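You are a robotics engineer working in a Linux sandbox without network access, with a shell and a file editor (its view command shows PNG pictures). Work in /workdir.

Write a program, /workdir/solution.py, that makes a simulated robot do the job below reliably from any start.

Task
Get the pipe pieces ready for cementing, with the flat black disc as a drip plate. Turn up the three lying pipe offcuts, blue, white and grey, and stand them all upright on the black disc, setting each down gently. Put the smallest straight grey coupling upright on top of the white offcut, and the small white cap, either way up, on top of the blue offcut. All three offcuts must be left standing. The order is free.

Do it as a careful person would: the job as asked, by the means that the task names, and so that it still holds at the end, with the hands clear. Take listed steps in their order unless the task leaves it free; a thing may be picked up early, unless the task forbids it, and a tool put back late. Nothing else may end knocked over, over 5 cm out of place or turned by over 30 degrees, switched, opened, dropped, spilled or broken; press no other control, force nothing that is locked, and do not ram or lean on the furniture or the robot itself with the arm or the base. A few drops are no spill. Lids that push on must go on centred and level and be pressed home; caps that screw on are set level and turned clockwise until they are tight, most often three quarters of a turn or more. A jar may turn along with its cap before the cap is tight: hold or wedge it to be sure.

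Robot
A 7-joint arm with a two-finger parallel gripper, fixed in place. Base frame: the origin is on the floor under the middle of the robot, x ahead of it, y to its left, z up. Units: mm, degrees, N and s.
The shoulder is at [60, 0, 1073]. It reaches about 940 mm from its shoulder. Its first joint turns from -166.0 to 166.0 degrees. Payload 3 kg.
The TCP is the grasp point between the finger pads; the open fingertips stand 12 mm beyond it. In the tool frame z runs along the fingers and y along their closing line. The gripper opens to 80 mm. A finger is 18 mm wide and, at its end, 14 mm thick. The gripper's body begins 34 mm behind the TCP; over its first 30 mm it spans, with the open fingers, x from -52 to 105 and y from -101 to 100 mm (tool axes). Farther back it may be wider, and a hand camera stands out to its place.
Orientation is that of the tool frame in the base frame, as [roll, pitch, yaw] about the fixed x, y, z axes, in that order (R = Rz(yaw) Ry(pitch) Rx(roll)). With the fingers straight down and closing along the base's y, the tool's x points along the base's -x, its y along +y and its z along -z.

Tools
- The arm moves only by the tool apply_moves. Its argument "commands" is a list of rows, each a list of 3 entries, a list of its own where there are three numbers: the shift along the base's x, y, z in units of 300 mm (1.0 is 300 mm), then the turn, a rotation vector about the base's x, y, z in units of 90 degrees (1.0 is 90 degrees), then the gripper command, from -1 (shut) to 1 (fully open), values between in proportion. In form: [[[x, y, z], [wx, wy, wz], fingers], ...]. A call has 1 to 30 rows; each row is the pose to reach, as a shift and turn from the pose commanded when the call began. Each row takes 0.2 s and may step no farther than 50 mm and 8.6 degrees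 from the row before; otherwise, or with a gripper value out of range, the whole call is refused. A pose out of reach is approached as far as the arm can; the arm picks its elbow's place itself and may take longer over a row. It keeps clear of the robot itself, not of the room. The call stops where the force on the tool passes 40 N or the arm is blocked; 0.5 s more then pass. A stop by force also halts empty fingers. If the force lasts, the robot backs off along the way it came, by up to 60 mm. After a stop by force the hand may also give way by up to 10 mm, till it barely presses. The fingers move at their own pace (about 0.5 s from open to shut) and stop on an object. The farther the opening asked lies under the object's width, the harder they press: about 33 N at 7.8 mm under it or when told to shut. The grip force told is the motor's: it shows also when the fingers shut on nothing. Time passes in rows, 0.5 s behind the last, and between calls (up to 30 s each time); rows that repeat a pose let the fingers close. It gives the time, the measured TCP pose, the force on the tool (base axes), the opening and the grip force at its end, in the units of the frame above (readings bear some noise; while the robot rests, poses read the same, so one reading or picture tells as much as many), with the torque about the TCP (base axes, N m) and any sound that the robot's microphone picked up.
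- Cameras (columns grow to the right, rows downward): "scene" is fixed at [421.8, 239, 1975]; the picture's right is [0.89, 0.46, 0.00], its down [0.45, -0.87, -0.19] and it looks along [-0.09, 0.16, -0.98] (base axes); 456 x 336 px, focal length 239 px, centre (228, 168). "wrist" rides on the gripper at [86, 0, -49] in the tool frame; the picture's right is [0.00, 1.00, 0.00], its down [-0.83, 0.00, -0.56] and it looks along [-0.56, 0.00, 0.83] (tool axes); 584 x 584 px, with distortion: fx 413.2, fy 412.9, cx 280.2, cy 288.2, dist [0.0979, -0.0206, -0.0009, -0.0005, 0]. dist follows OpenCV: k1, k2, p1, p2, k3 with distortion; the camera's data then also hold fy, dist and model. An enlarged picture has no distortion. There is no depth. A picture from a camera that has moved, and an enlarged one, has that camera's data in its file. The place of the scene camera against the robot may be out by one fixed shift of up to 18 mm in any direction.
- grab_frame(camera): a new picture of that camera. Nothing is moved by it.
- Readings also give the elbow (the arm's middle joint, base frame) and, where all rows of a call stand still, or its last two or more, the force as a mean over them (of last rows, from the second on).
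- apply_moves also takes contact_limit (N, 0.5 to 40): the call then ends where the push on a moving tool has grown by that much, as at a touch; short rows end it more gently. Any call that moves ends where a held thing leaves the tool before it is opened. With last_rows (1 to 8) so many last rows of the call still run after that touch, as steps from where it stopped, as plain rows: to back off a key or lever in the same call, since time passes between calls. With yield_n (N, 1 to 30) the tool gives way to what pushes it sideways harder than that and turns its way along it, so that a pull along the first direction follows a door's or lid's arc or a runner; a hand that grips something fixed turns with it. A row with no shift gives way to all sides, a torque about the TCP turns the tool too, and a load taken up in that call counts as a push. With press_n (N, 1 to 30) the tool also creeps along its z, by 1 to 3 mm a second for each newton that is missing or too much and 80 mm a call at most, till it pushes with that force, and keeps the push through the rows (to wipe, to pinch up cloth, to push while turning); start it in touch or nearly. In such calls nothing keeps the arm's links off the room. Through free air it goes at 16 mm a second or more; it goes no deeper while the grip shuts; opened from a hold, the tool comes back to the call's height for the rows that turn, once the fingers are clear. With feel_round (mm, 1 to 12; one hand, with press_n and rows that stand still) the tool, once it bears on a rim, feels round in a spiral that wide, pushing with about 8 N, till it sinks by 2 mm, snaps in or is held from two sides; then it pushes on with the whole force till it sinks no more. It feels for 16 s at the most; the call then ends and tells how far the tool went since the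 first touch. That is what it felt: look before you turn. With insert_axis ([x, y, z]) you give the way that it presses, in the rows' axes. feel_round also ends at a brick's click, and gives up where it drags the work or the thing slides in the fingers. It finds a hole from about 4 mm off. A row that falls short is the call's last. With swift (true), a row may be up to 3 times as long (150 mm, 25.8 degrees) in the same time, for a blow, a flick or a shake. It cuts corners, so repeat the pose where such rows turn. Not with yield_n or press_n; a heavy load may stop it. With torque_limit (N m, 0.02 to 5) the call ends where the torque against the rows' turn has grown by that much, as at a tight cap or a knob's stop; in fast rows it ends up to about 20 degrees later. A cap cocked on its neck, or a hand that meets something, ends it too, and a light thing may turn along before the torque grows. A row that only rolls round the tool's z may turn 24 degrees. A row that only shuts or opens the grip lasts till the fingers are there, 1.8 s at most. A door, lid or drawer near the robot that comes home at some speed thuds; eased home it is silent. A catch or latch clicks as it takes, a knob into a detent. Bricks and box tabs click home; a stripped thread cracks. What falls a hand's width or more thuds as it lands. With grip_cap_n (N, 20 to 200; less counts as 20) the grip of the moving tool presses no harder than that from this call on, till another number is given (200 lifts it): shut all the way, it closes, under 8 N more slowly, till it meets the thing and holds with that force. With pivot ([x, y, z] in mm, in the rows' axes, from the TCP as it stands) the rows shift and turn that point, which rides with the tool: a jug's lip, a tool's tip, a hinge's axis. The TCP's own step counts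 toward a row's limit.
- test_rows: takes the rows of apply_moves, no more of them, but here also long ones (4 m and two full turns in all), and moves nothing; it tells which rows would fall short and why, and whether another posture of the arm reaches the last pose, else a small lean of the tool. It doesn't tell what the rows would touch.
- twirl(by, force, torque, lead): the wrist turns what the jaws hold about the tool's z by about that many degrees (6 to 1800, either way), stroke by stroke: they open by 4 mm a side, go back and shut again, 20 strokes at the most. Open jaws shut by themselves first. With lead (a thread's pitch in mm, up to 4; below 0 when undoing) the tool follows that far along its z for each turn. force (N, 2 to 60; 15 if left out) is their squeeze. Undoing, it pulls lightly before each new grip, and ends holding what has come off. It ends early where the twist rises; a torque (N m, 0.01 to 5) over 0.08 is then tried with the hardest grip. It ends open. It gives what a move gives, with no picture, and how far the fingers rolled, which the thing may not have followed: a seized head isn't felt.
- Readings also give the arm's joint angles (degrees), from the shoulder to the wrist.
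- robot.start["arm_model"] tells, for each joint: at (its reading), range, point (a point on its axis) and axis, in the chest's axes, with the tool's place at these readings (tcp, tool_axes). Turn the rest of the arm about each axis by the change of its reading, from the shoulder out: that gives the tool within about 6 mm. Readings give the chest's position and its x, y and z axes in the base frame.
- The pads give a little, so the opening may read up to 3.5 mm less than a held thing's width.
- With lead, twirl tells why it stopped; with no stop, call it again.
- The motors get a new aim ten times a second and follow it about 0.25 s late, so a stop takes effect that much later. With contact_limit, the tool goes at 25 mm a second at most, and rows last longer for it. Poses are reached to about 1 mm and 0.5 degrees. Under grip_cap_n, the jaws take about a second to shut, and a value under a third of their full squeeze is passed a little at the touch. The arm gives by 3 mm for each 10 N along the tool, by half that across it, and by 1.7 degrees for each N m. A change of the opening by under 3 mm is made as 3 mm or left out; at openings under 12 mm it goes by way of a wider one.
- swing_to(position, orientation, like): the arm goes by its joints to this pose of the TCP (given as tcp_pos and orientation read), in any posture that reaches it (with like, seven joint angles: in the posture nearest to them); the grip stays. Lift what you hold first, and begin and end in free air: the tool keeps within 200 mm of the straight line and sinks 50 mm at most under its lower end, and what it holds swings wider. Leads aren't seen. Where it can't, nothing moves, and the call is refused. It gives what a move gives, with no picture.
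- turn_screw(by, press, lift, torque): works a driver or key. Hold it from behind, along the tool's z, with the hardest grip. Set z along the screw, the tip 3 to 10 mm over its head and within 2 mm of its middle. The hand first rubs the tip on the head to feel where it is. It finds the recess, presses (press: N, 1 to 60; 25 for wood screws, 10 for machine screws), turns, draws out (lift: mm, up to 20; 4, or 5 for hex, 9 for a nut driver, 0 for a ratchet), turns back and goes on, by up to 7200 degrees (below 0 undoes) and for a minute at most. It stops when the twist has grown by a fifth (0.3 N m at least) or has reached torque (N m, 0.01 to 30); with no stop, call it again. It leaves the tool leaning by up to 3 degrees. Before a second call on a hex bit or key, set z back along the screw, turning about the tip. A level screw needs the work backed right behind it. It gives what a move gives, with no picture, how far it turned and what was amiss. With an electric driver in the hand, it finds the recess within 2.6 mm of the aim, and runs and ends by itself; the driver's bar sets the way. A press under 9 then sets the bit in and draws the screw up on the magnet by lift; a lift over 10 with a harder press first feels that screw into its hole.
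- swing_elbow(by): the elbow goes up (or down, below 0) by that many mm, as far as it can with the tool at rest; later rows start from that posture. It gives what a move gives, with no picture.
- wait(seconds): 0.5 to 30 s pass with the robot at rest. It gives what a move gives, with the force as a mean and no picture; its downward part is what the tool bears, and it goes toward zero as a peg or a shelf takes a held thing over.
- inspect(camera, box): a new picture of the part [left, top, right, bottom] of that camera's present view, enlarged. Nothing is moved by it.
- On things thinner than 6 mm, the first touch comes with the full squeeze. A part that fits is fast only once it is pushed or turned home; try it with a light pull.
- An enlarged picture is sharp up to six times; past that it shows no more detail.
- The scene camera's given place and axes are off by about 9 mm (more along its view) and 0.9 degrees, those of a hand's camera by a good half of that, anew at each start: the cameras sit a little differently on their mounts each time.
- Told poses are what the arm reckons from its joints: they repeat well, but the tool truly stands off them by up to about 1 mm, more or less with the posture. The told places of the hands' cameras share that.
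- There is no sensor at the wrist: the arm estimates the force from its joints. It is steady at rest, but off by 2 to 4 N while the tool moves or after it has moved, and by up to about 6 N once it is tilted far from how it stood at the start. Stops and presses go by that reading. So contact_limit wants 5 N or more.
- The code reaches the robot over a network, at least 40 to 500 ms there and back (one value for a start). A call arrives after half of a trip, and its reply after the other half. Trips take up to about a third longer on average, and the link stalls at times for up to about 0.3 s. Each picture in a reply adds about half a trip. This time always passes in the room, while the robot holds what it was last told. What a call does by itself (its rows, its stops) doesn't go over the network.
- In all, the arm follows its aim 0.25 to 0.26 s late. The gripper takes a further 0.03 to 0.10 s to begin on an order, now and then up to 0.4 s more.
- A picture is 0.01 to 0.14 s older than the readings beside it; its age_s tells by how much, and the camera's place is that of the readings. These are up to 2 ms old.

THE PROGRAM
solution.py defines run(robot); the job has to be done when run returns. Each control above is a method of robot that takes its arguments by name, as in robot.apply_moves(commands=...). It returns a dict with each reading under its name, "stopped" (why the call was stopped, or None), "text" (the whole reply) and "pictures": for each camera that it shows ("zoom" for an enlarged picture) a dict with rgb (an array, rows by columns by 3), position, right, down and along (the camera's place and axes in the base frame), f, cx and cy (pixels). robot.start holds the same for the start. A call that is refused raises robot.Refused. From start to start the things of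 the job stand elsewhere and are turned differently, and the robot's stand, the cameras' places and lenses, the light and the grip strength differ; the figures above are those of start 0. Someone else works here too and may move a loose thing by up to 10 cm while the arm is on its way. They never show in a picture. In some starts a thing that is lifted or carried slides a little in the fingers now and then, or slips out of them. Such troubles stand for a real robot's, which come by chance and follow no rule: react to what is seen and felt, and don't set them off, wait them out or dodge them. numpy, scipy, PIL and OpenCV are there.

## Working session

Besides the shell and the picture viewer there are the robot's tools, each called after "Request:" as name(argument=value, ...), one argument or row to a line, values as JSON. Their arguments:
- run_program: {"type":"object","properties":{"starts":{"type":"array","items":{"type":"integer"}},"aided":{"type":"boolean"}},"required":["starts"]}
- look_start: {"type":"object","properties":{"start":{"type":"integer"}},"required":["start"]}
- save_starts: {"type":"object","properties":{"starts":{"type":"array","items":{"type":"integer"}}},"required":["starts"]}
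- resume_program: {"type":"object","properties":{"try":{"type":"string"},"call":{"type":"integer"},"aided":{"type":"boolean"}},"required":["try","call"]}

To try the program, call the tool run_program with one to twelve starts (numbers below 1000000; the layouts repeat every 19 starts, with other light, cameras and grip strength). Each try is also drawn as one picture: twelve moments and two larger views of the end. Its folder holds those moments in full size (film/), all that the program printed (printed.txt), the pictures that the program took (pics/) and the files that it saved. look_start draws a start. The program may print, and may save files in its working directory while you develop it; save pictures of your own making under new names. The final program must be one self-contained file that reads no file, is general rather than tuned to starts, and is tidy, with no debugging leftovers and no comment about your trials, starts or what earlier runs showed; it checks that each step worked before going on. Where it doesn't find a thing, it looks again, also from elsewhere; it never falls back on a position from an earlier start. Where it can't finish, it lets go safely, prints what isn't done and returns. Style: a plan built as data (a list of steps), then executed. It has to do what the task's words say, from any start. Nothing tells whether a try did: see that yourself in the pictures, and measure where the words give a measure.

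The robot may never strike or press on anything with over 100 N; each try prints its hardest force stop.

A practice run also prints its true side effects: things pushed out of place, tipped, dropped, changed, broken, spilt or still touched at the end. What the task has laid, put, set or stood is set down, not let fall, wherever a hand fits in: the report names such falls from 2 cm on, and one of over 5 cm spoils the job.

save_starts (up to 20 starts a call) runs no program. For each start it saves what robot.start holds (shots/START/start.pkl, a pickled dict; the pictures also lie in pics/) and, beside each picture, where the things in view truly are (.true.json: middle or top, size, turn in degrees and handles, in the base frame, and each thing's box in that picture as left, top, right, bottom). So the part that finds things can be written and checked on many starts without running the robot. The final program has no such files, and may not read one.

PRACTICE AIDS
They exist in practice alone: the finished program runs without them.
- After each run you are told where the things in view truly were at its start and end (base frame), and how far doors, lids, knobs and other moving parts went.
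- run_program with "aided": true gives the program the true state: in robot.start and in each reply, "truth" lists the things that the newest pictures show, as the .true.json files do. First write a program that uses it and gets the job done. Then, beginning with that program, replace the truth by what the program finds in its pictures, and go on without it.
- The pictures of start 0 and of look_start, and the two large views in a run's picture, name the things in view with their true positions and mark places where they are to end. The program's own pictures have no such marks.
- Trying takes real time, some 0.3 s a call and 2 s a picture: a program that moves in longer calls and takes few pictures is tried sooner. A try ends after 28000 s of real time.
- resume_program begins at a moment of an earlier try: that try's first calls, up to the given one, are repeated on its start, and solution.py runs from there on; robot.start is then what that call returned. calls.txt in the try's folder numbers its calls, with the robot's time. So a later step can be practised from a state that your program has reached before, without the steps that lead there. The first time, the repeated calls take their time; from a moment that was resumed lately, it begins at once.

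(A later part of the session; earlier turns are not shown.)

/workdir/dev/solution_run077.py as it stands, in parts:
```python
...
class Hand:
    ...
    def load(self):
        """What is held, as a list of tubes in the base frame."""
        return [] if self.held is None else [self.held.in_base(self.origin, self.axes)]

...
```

```bash
cd /workdir && ls runs/080_start572/pics | grep png | tr '\n' ' '; echo; awk '$4!="test_rows"{printf "%s:%s:%s ", $1,int($2),substr($4,1,4)}' runs/080_start572/calls.txt | cut -c1-14000; cat dev/sheet.py
```

```text
000_scene.png 000_wrist.png 004_wrist.png 009_wrist.png 015_wrist.png 019_wrist.png 024_wrist.png 029_wrist.png 033_wrist.png 039_wrist.png 045_wrist.png 049_wrist.png 055_wrist.png 064_wrist.png 069_wrist.png 076_wrist.png 083_wrist.png 093_wrist.png 1000_wrist.png 1004_wrist.png 1013_wrist.png 103_wrist.png 109_wrist.png 116_wrist.png 127_wrist.png 132_wrist.png 137_wrist.png 140_wrist.png 146_wrist.png 158_wrist.png 163_wrist.png 169_wrist.png 176_wrist.png 184_wrist.png 189_wrist.png 193_wrist.png 197_wrist.png 202_wrist.png 218_wrist.png 222_wrist.png 228_wrist.png 240_wrist.png 246_wrist.png 252_wrist.png 260_wrist.png 263_wrist.png 268_wrist.png 279_wrist.png 285_wrist.png 292_wrist.png 298_wrist.png 302_wrist.png 307_wrist.png 312_wrist.png 324_wrist.png 330_wrist.png 348_wrist.png 357_wrist.png 366_wrist.png 373_wrist.png 380_wrist.png 389_wrist.png 404_wrist.png 414_wrist.png 418_wrist.png 422_wrist.png 427_wrist.png 434_wrist.png 445_wrist.png 453_wrist.png 462_wrist.png 470_wrist.png 475_wrist.png 479_wrist.png 483_wrist.png 487_wrist.png 491_wrist.png 495_wrist.png 499_wrist.png 503_wrist.png 508_wrist.png 512_wrist.png 516_wrist.png 520_wrist.png 524_wrist.png 528_wrist.png 533_wrist.png 538_wrist.png 544_wrist.png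 548_wrist.png 552_wrist.png 556_wrist.png 561_wrist.png 566_wrist.png 570_wrist.png 574_wrist.png 578_wrist.png 582_wrist.png 586_wrist.png 590_wrist.png 595_wrist.png 599_wrist.png 603_wrist.png 607_wrist.png 611_wrist.png 615_wrist.png 619_wrist.png 624_wrist.png 629_wrist.png 634_wrist.png 638_wrist.png 642_wrist.png 646_wrist.png 656_wrist.png 665_wrist.png 674_wrist.png 682_wrist.png 687_wrist.png 692_wrist.png 702_wrist.png 716_wrist.png 723_wrist.png 727_wrist.png 733_wrist.png 738_wrist.png 742_wrist.png 747_wrist.png 754_wrist.png 769_wrist.png 777_wrist.png 781_wrist.png 785_wrist.png 795_wrist.png 799_wrist.png 803_wrist.png 807_wrist.png 811_wrist.png 816_wrist.png 821_wrist.png 826_wrist.png 835_wrist.png 844_wrist.png 847_wrist.png 852_wrist.png 857_wrist.png 861_wrist.png 869_wrist.png 875_wrist.png 882_wrist.png 885_wrist.png 891_wrist.png 899_wrist.png 905_wrist.png 911_wrist.png 920_wrist.png 924_wrist.png 929_wrist.png 934_wrist.png 939_wrist.png 945_wrist.png 952_wrist.png 956_wrist.png 963_wrist.png 968_wrist.png 977_wrist.png 982_wrist.png 985_wrist.png 991_wrist.png 
2:2:appl 3:3:wait 4:3:grab 6:6:appl 7:7:wait 8:7:grab 10:10:appl 11:11:swin 12:12:wait 13:12:grab 15:15:appl 16:16:wait 17:16:grab 19:19:appl 20:21:wait 21:21:grab 23:23:appl 24:24:wait 25:25:grab 27:28:appl 28:29:wait 29:29:grab 31:45:appl 32:46:wait 33:46:grab 35:50:appl 36:50:swin 37:52:wait 38:52:grab 40:54:appl 41:55:wait 42:56:grab 44:59:appl 45:62:appl 46:63:wait 47:63:grab 49:66:appl 50:67:swin 51:70:appl 52:71:swin 53:72:wait 54:72:grab 56:105:appl 57:106:wait 58:106:grab 59:107:appl 61:110:appl 62:113:appl 63:114:wait 64:115:grab 65:116:appl 66:119:appl 67:120:appl 68:121:appl 69:122:wait 70:122:grab 72:125:appl 73:129:appl 75:131:appl 76:132:appl 77:134:wait 78:134:grab 80:136:appl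 81:137:appl 82:141:appl 83:144:appl 84:145:appl 85:147:appl 86:148:wait 87:148:grab 88:150:appl 90:152:appl 91:153:wait 92:153:grab 93:154:appl 94:157:appl 95:158:appl 96:160:appl 97:161:wait 98:161:grab 100:163:appl 101:168:appl 102:172:appl 103:175:appl 104:176:swin 105:177:appl 106:179:wait 107:179:grab 109:181:appl 110:182:appl 111:184:wait 112:184:grab 114:186:appl 115:187:wait 116:187:grab 117:190:appl 118:191:wait 119:191:grab 120:197:appl 121:198:appl 122:199:appl 123:200:wait 124:200:grab 126:203:appl 127:204:swin 128:206:appl 129:210:appl 130:214:appl 131:215:appl 132:217:appl 133:218:appl 134:219:wait 135:219:grab 137:223:appl 138:224:wait 139:224:grab 140:226:appl 142:229:appl 143:232:appl 144:233:wait 145:233:grab 146:235:appl 147:238:appl 148:239:appl 149:240:appl 150:241:wait 151:241:grab 153:244:appl 154:247:appl 155:251:appl 156:252:appl 157:253:wait 158:253:grab 160:256:appl 161:258:appl 162:259:wait 163:259:grab 165:261:appl 166:262:wait 167:262:grab 168:265:appl 169:266:wait 170:266:grab 171:271:appl 172:272:appl 173:274:appl 174:275:wait 175:275:grab 177:278:appl 178:278:swin 179:280:appl 180:283:appl 181:284:swin 182:287:appl 183:288:swin 184:289:appl 185:291:appl 186:292:swin 187:293:appl 188:294:wait 189:294:grab 191:299:appl 192:300:wait 193:300:grab 194:301:appl 196:305:appl 197:308:appl 198:309:wait 199:309:grab 200:311:appl 201:313:appl 202:314:appl 203:316:appl 204:317:wait 205:318:appl 207:320:appl 208:322:appl 209:323:wait 210:323:grab 211:324:appl 213:326:appl 214:328:wait 215:328:grab 216:329:appl 217:332:appl 218:333:appl 219:334:appl 220:335:wait 221:335:grab 223:339:appl 224:342:appl 225:346:appl 226:347:appl 227:348:wait 228:349:grab 229:351:appl 230:352:wait 231:352:grab 232:358:appl 233:359:appl 234:361:appl 235:362:wait 236:362:grab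 238:364:appl 239:365:appl 240:370:appl 241:371:swin 242:372:appl 243:373:appl 244:374:appl 245:375:wait 246:375:grab 247:378:appl 249:381:appl 250:382:swin 251:383:wait 252:383:grab 253:385:appl 254:387:appl 255:389:appl 256:390:appl 257:391:wait 258:391:grab 260:395:appl 261:400:appl 262:402:appl 263:403:wait 264:403:grab 265:405:appl 266:406:wait 267:406:grab 268:412:appl 269:413:appl 270:415:appl 271:416:wait 272:416:grab 274:418:appl 275:419:appl 276:420:wait 277:420:grab 278:422:appl 280:423:appl 281:425:appl 282:428:appl 283:431:appl 284:434:appl 285:435:appl 286:437:appl 287:438:wait 288:438:grab 289:439:appl 290:442:appl 291:443:appl 292:445:appl 293:446:wait 294:446:grab 296:449:appl 297:454:appl 298:458:appl 299:459:swin 300:463:appl 301:464:swin 302:465:appl 304:467:appl 305:468:appl 306:470:appl 307:472:appl 308:473:appl 309:474:appl 310:476:wait 311:476:grab 313:478:appl 314:479:appl 315:481:appl 316:482:appl 317:484:appl 318:485:wait 319:485:grab 321:487:appl 322:488:appl 323:492:appl 324:496:appl 325:497:appl 326:498:appl 327:500:wait 328:500:grab 330:501:appl 331:505:appl 332:506:appl 333:507:wait 334:507:grab 336:509:appl 337:512:appl 338:516:appl 339:517:appl 340:518:wait 341:518:grab 342:520:appl 344:522:appl 345:526:appl 346:530:appl 347:531:appl 348:532:wait 349:532:grab 350:534:appl 351:536:appl 352:538:appl 353:539:appl 355:542:appl 356:547:appl 357:550:appl 358:551:appl 359:552:appl 361:556:appl 362:557:appl 363:558:wait 364:558:grab 366:560:appl 367:562:appl 368:565:appl 369:568:appl 370:569:appl 371:571:appl 372:572:wait 373:572:grab 375:575:appl 376:576:wait 377:576:grab 379:580:appl 380:581:wait 381:581:grab 383:584:appl 384:587:appl 385:588:wait 386:588:grab 388:592:appl 389:593:swin 390:597:appl 391:598:wait 392:598:grab 393:600:appl 395:602:appl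 396:603:appl 397:607:appl 398:611:appl 399:615:appl 400:616:appl 401:617:appl 402:618:wait 403:618:grab 404:620:appl 405:621:appl 406:624:appl 407:625:appl 408:626:appl 409:627:wait 410:628:grab 412:631:appl 413:634:appl 414:636:appl 416:639:appl 417:640:appl 418:641:wait 419:641:grab 421:644:appl 422:645:appl 423:649:appl 424:650:appl 425:651:appl 426:652:wait 427:652:grab 429:657:appl 430:658:wait 431:658:grab 433:662:appl 434:663:wait 435:663:grab 437:666:appl 438:667:wait 439:667:grab 441:670:appl 442:671:wait 443:671:grab 445:675:appl 446:676:wait 447:676:grab 449:680:appl 450:681:wait 451:681:grab 453:684:appl 454:685:wait 455:686:grab 457:690:appl 458:691:wait 459:691:grab 461:694:appl 462:695:wait 463:695:grab 465:700:appl 466:701:wait 467:702:grab 469:707:appl 470:708:wait 471:708:grab 473:714:appl 474:715:wait 475:715:grab 477:719:appl 478:720:wait 479:720:grab 481:726:appl 482:727:wait 483:727:grab 485:731:appl 486:732:wait 487:733:grab 489:737:appl 490:740:appl 491:741:wait 492:741:grab 494:746:appl 495:750:appl 496:752:swin 497:753:wait 498:753:grab 500:756:appl 501:757:wait 502:757:grab 504:760:appl 505:761:wait 506:761:grab 508:767:appl 509:768:wait 510:768:grab 512:772:appl 513:773:wait 514:773:grab 516:777:appl 517:780:appl 518:782:wait 519:782:grab 521:785:appl 522:786:wait 523:786:grab 525:789:appl 526:790:wait 527:790:grab 529:794:appl 530:795:wait 531:795:grab 533:798:appl 534:799:wait 535:799:grab 537:803:appl 538:804:wait 539:804:grab 541:808:appl 542:809:wait 543:809:grab 545:813:appl 546:814:wait 547:815:grab 549:817:appl 550:818:wait 551:818:grab 553:824:appl 554:825:wait 555:825:grab 557:831:appl 558:832:wait 559:832:grab 561:838:appl 562:839:wait 563:839:grab 565:843:appl 566:844:wait 567:844:grab 569:850:appl 570:851:wait 571:851:grab 573:855:appl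 574:856:wait 575:857:grab 577:861:appl 578:864:appl 579:865:wait 580:865:grab 582:870:appl 583:874:appl 584:875:wait 585:875:grab 587:878:appl 588:879:wait 589:879:grab 591:883:appl 592:884:wait 593:884:grab 595:889:appl 596:890:wait 597:890:grab 599:893:appl 600:894:appl 601:897:appl 602:900:appl 603:901:appl 604:902:appl 605:903:wait 606:903:grab 608:906:appl 609:907:appl 610:910:appl 611:914:appl 612:915:appl 613:917:appl 614:918:wait 615:918:grab 617:922:appl 618:923:appl 619:927:appl 620:931:appl 621:932:appl 622:934:appl 623:935:wait 624:935:grab 626:937:appl 627:938:appl 628:942:appl 629:944:appl 630:945:appl 631:946:wait 632:946:grab 634:950:appl 635:951:wait 636:951:grab 637:954:appl 639:957:appl 640:958:wait 641:959:grab 643:961:appl 644:963:appl 645:966:appl 646:969:appl 647:970:appl 648:972:appl 649:973:appl 650:974:wait 651:974:grab 652:976:appl 654:978:appl 655:979:appl 656:983:appl 657:986:appl 658:987:appl 659:989:appl 660:990:appl 661:993:appl 662:994:appl 663:995:appl 664:997:wait 665:997:grab 667:1000:appl 668:1004:appl 669:1006:appl 670:1007:wait 671:1007:grab 672:1009:appl 673:1010:appl 674:1011:wait 675:1011:grab 676:1013:appl 677:1018:appl 678:1020:appl 679:1021:appl 680:1022:wait 681:1022:grab 683:1025:appl 684:1026:appl 685:1027:wait 686:1027:grab 688:1031:appl 689:1032:wait 690:1032:grab 691:1034:appl 693:1037:appl 694:1038:wait 695:1039:grab 696:1040:appl 697:1041:appl 698:1044:appl 699:1045:appl 700:1046:appl 701:1048:wait 702:1048:grab 704:1050:appl 705:1054:appl 706:1057:appl 708:1059:appl 709:1060:appl 710:1063:appl 711:1066:appl 712:1067:appl 713:1069:appl 714:1070:appl 715:1071:wait 716:1072:grab 718:1081:appl 719:1082:appl 720:1084:appl 721:1085:appl 722:1086:appl 723:1087:wait 724:1087:grab 726:1090:appl 727:1091:wait 728:1091:grab 730:1095:appl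 731:1096:wait 732:1096:grab 734:1099:appl 735:1100:appl 736:1104:appl 737:1108:appl 738:1109:appl 739:1111:appl 740:1112:wait 741:1112:grab 743:1117:appl 744:1118:wait 745:1118:grab 747:1121:appl 748:1122:wait 749:1122:grab 751:1126:appl 752:1127:wait 753:1127:grab 755:1132:appl 756:1133:wait 757:1133:grab 759:1136:appl 760:1139:appl 761:1140:wait 762:1140:grab 764:1144:appl 765:1147:appl 766:1148:wait 767:1148:grab 768:1150:appl 770:1151:appl 771:1152:wait 772:1152:grab 773:1154:appl 774:1155:appl 775:1158:appl 776:1159:appl 777:1160:appl 778:1161:appl 779:1163:appl 780:1164:wait 781:1164:grab 783:1170:appl 784:1173:appl 785:1177:appl 786:1180:appl 787:1182:appl 788:1183:wait 789:1183:grab 790:1185:appl 791:1186:wait 792:1186:grab 793:1192:appl 794:1193:appl 795:1195:appl 796:1196:wait 797:1196:grab 799:1200:appl 800:1201:appl 801:1202:wait 802:1202:grab 804:1205:appl 805:1207:wait 806:1207:grab 807:1211:appl 809:1212:appl 810:1216:appl 811:1220:appl 812:1222:appl 813:1223:wait 814:1223:grab 815:1224:appl 816:1227:appl 817:1228:appl 818:1230:appl 819:1231:wait 820:1231:grab 822:1235:appl 823:1238:appl 824:1240:appl 825:1241:wait 826:1241:grab 827:1243:appl 828:1244:wait 829:1244:grab 830:1246:appl 831:1251:appl 832:1252:appl 833:1254:appl 834:1255:wait 835:1255:grab 837:1257:appl 838:1259:appl 839:1262:appl 840:1263:appl 841:1264:appl 842:1265:wait 843:1265:grab 844:1270:appl 846:1273:appl 847:1277:appl 848:1278:wait 849:1278:grab 850:1280:appl 851:1283:appl 852:1284:appl 853:1285:appl 854:1286:wait 855:1286:grab 857:1289:appl 858:1294:appl 859:1300:appl 860:1305:appl 861:1306:appl 862:1307:wait 863:1307:grab 864:1310:appl 865:1311:appl 866:1312:wait 867:1312:grab 868:1317:appl 869:1318:appl 870:1320:appl 871:1321:wait 872:1321:grab 874:1324:appl 875:1326:appl 876:1327:wait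 877:1327:grab 878:1328:appl 880:1332:appl 881:1333:wait 882:1334:grab 883:1335:appl 884:1338:appl 885:1339:appl 886:1341:appl 887:1342:wait 888:1342:grab 890:1346:appl 892:1348:appl 893:1350:appl 894:1351:wait 895:1351:grab 897:1356:appl 898:1357:wait 899:1357:grab 900:1359:appl 902:1363:appl 903:1367:appl 904:1368:wait 905:1368:grab 907:1371:appl 908:1372:appl 909:1373:wait 910:1373:grab 911:1375:appl 913:1376:appl 914:1378:appl 915:1380:appl 916:1382:appl 917:1383:appl 918:1384:wait 919:1384:grab 921:1390:appl 922:1395:appl 923:1396:wait 924:1396:grab 925:1399:appl 926:1400:wait 927:1400:grab 928:1402:appl 929:1407:appl 930:1408:appl 931:1410:appl 932:1411:wait 933:1411:grab 935:1413:appl 936:1414:appl 937:1416:appl 938:1418:appl 939:1419:appl 940:1420:appl 941:1421:wait 942:1421:grab 944:1423:appl 945:1424:wait 946:1424:grab 948:1427:appl 949:1428:appl 950:1431:appl 951:1435:appl 952:1436:appl 953:1438:appl 954:1439:wait 955:1439:grab 
import pickle,sys,cv2,numpy as np
L=pickle.load(open(sys.argv[1]+'/log.pkl','rb')); idx=[int(a) for a in sys.argv[2:]]
ims=[]
for i in idx:
    im=cv2.cvtColor(L[i]['data']['rgb'],cv2.COLOR_RGB2BGR).copy(); im=cv2.resize(im,(400,400),interpolation=cv2.INTER_AREA); cv2.putText(im,f"{i} {L[i]['tag']}",(5,18),0,0.6,(0,255,255),1); ims.append(im)
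while len(ims)%4: ims.append(np.zeros_like(ims[0]))
cv2.imwrite('pics/sheet.png',np.vstack([np.hstack(ims[i:i+4]) for i in range(0,len(ims),4)]))
```

```bash
cd /workdir && cat > /tmp/sh.py <<'E'
import sys,glob,os,cv2,numpy as np,json
d=sys.argv[1]; lo,hi=int(sys.argv[2]),int(sys.argv[3]); S=int(sys.argv[4]) if len(sys.argv)>4 else 330
g=[l.split() for l in open(d+'/calls.txt') if 'grab_frame' in l]
p=sorted([f for f in glob.glob(d+'/pics/*_wrist.png')],key=lambda f:int(os.path.basename(f).split('_')[0]))[1:]
ims=[]
for c,f in zip(g,p):
    if lo<=int(c[0])<=hi:
        im=cv2.resize(cv2.imread(f),(S,S),interpolation=cv2.INTER_AREA)
        j=json.load(open(f[:-4]+'.json'))
        cv2.putText(im,f"c{c[0]} {c[1]}s p{os.path.basename(f).split('_')[0]}",(5,18),0,0.55,(0,255,255),1)
        cv2.putText(im,str(np.round(j['position']).astype(int)),(5,36),0,0.5,(0,255,255),1); ims.append(im)
n=1980//S
while len(ims)%n: ims.append(np.zeros_like(ims[0]))
cv2.imwrite('/tmp/sh.png',np.vstack([np.hstack(ims[i:i+n]) for i in range(0,len(ims),n)]))
E
python /tmp/sh.py runs/080_start572 285 447
```

```text
(no output)
```

View /tmp/sh.png

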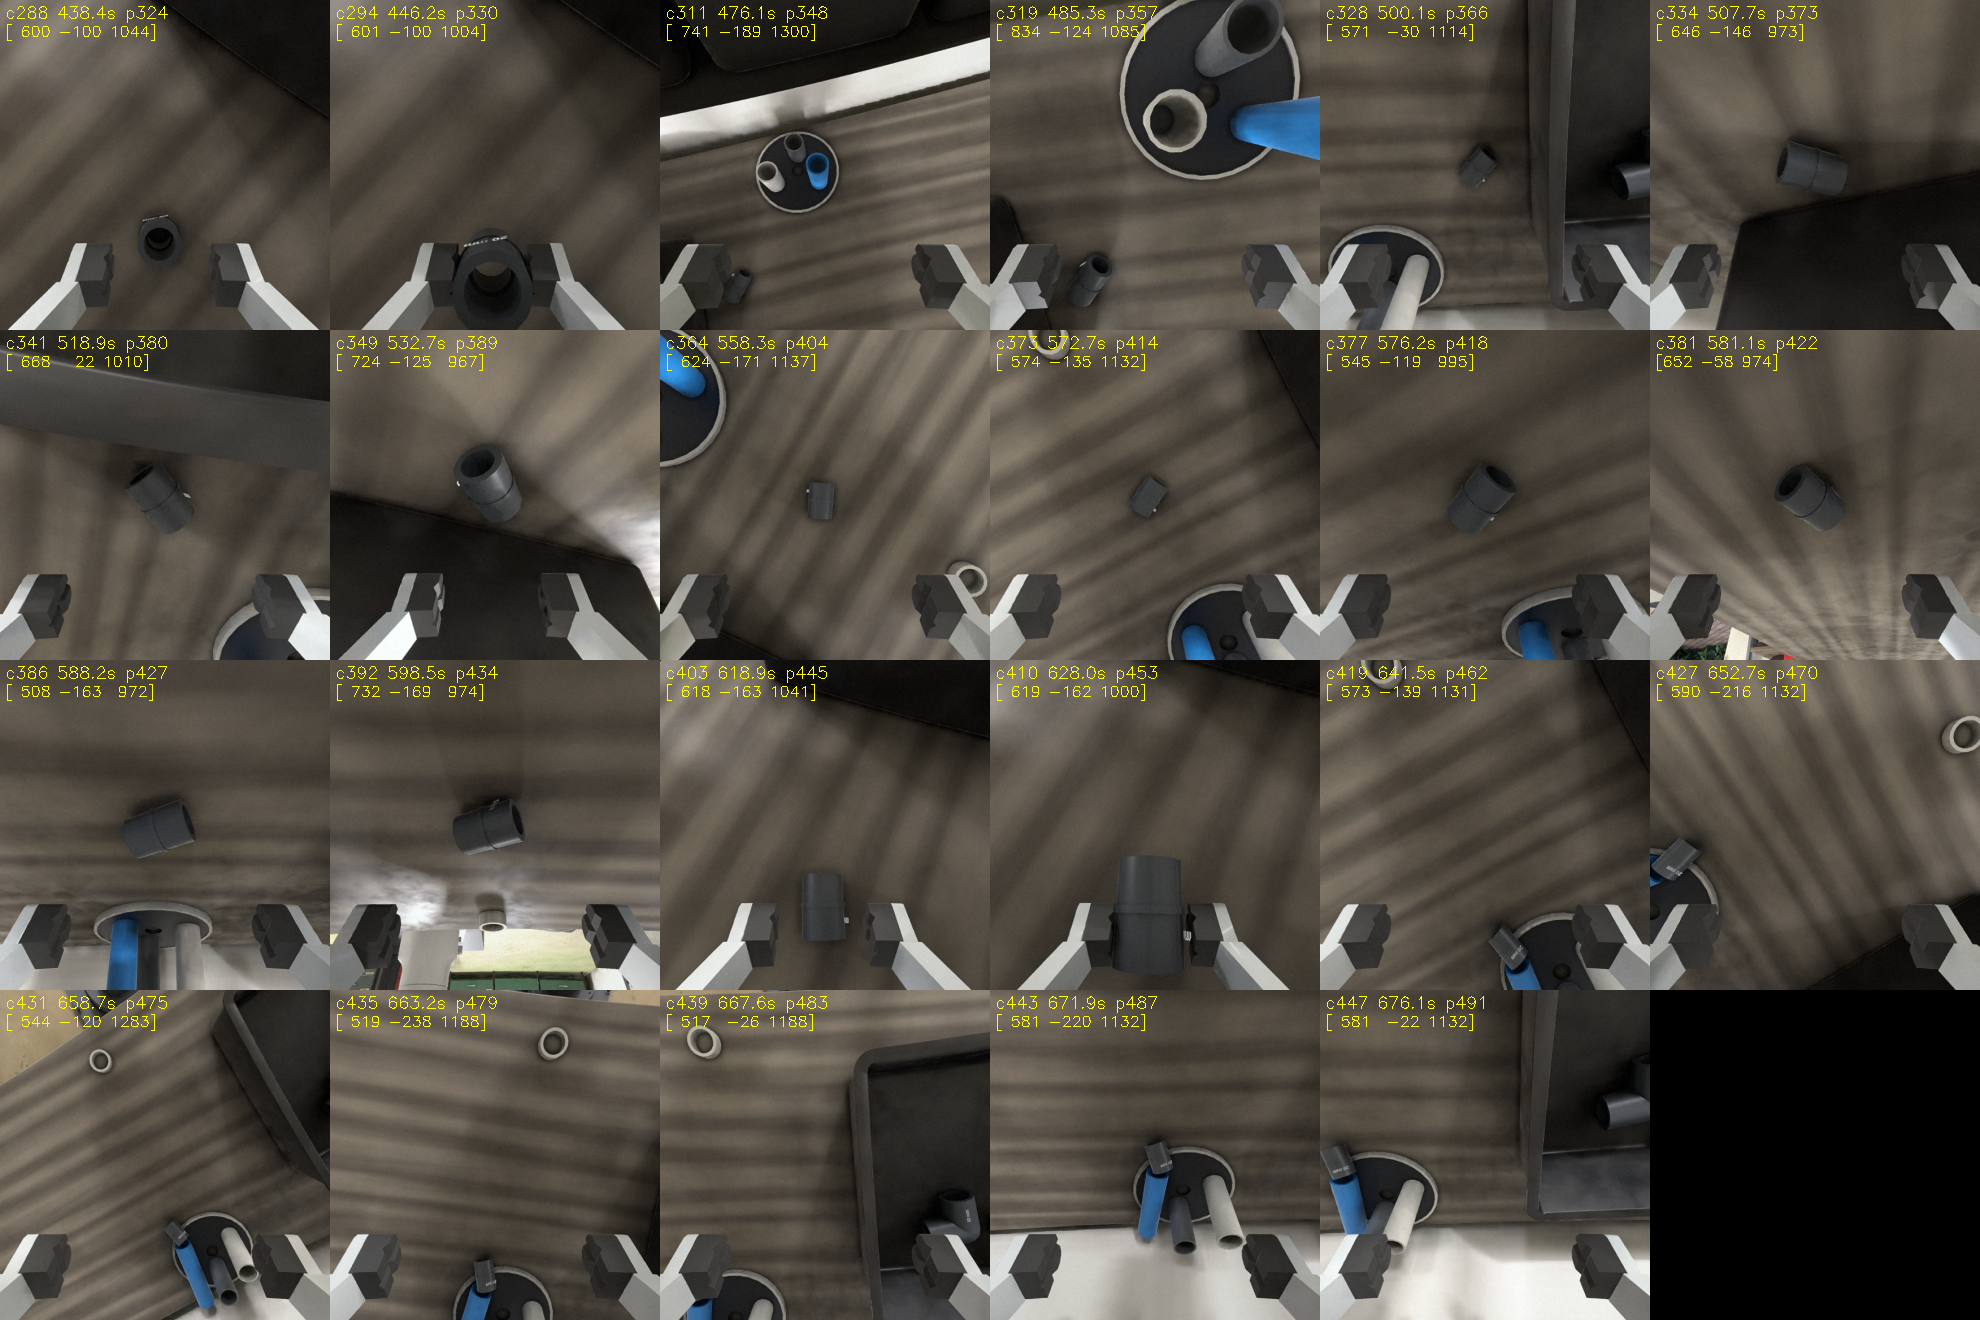

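```bash
cd /workdir && python /tmp/sh.py runs/080_start572 595 955 246
```

```text
(no output)
```

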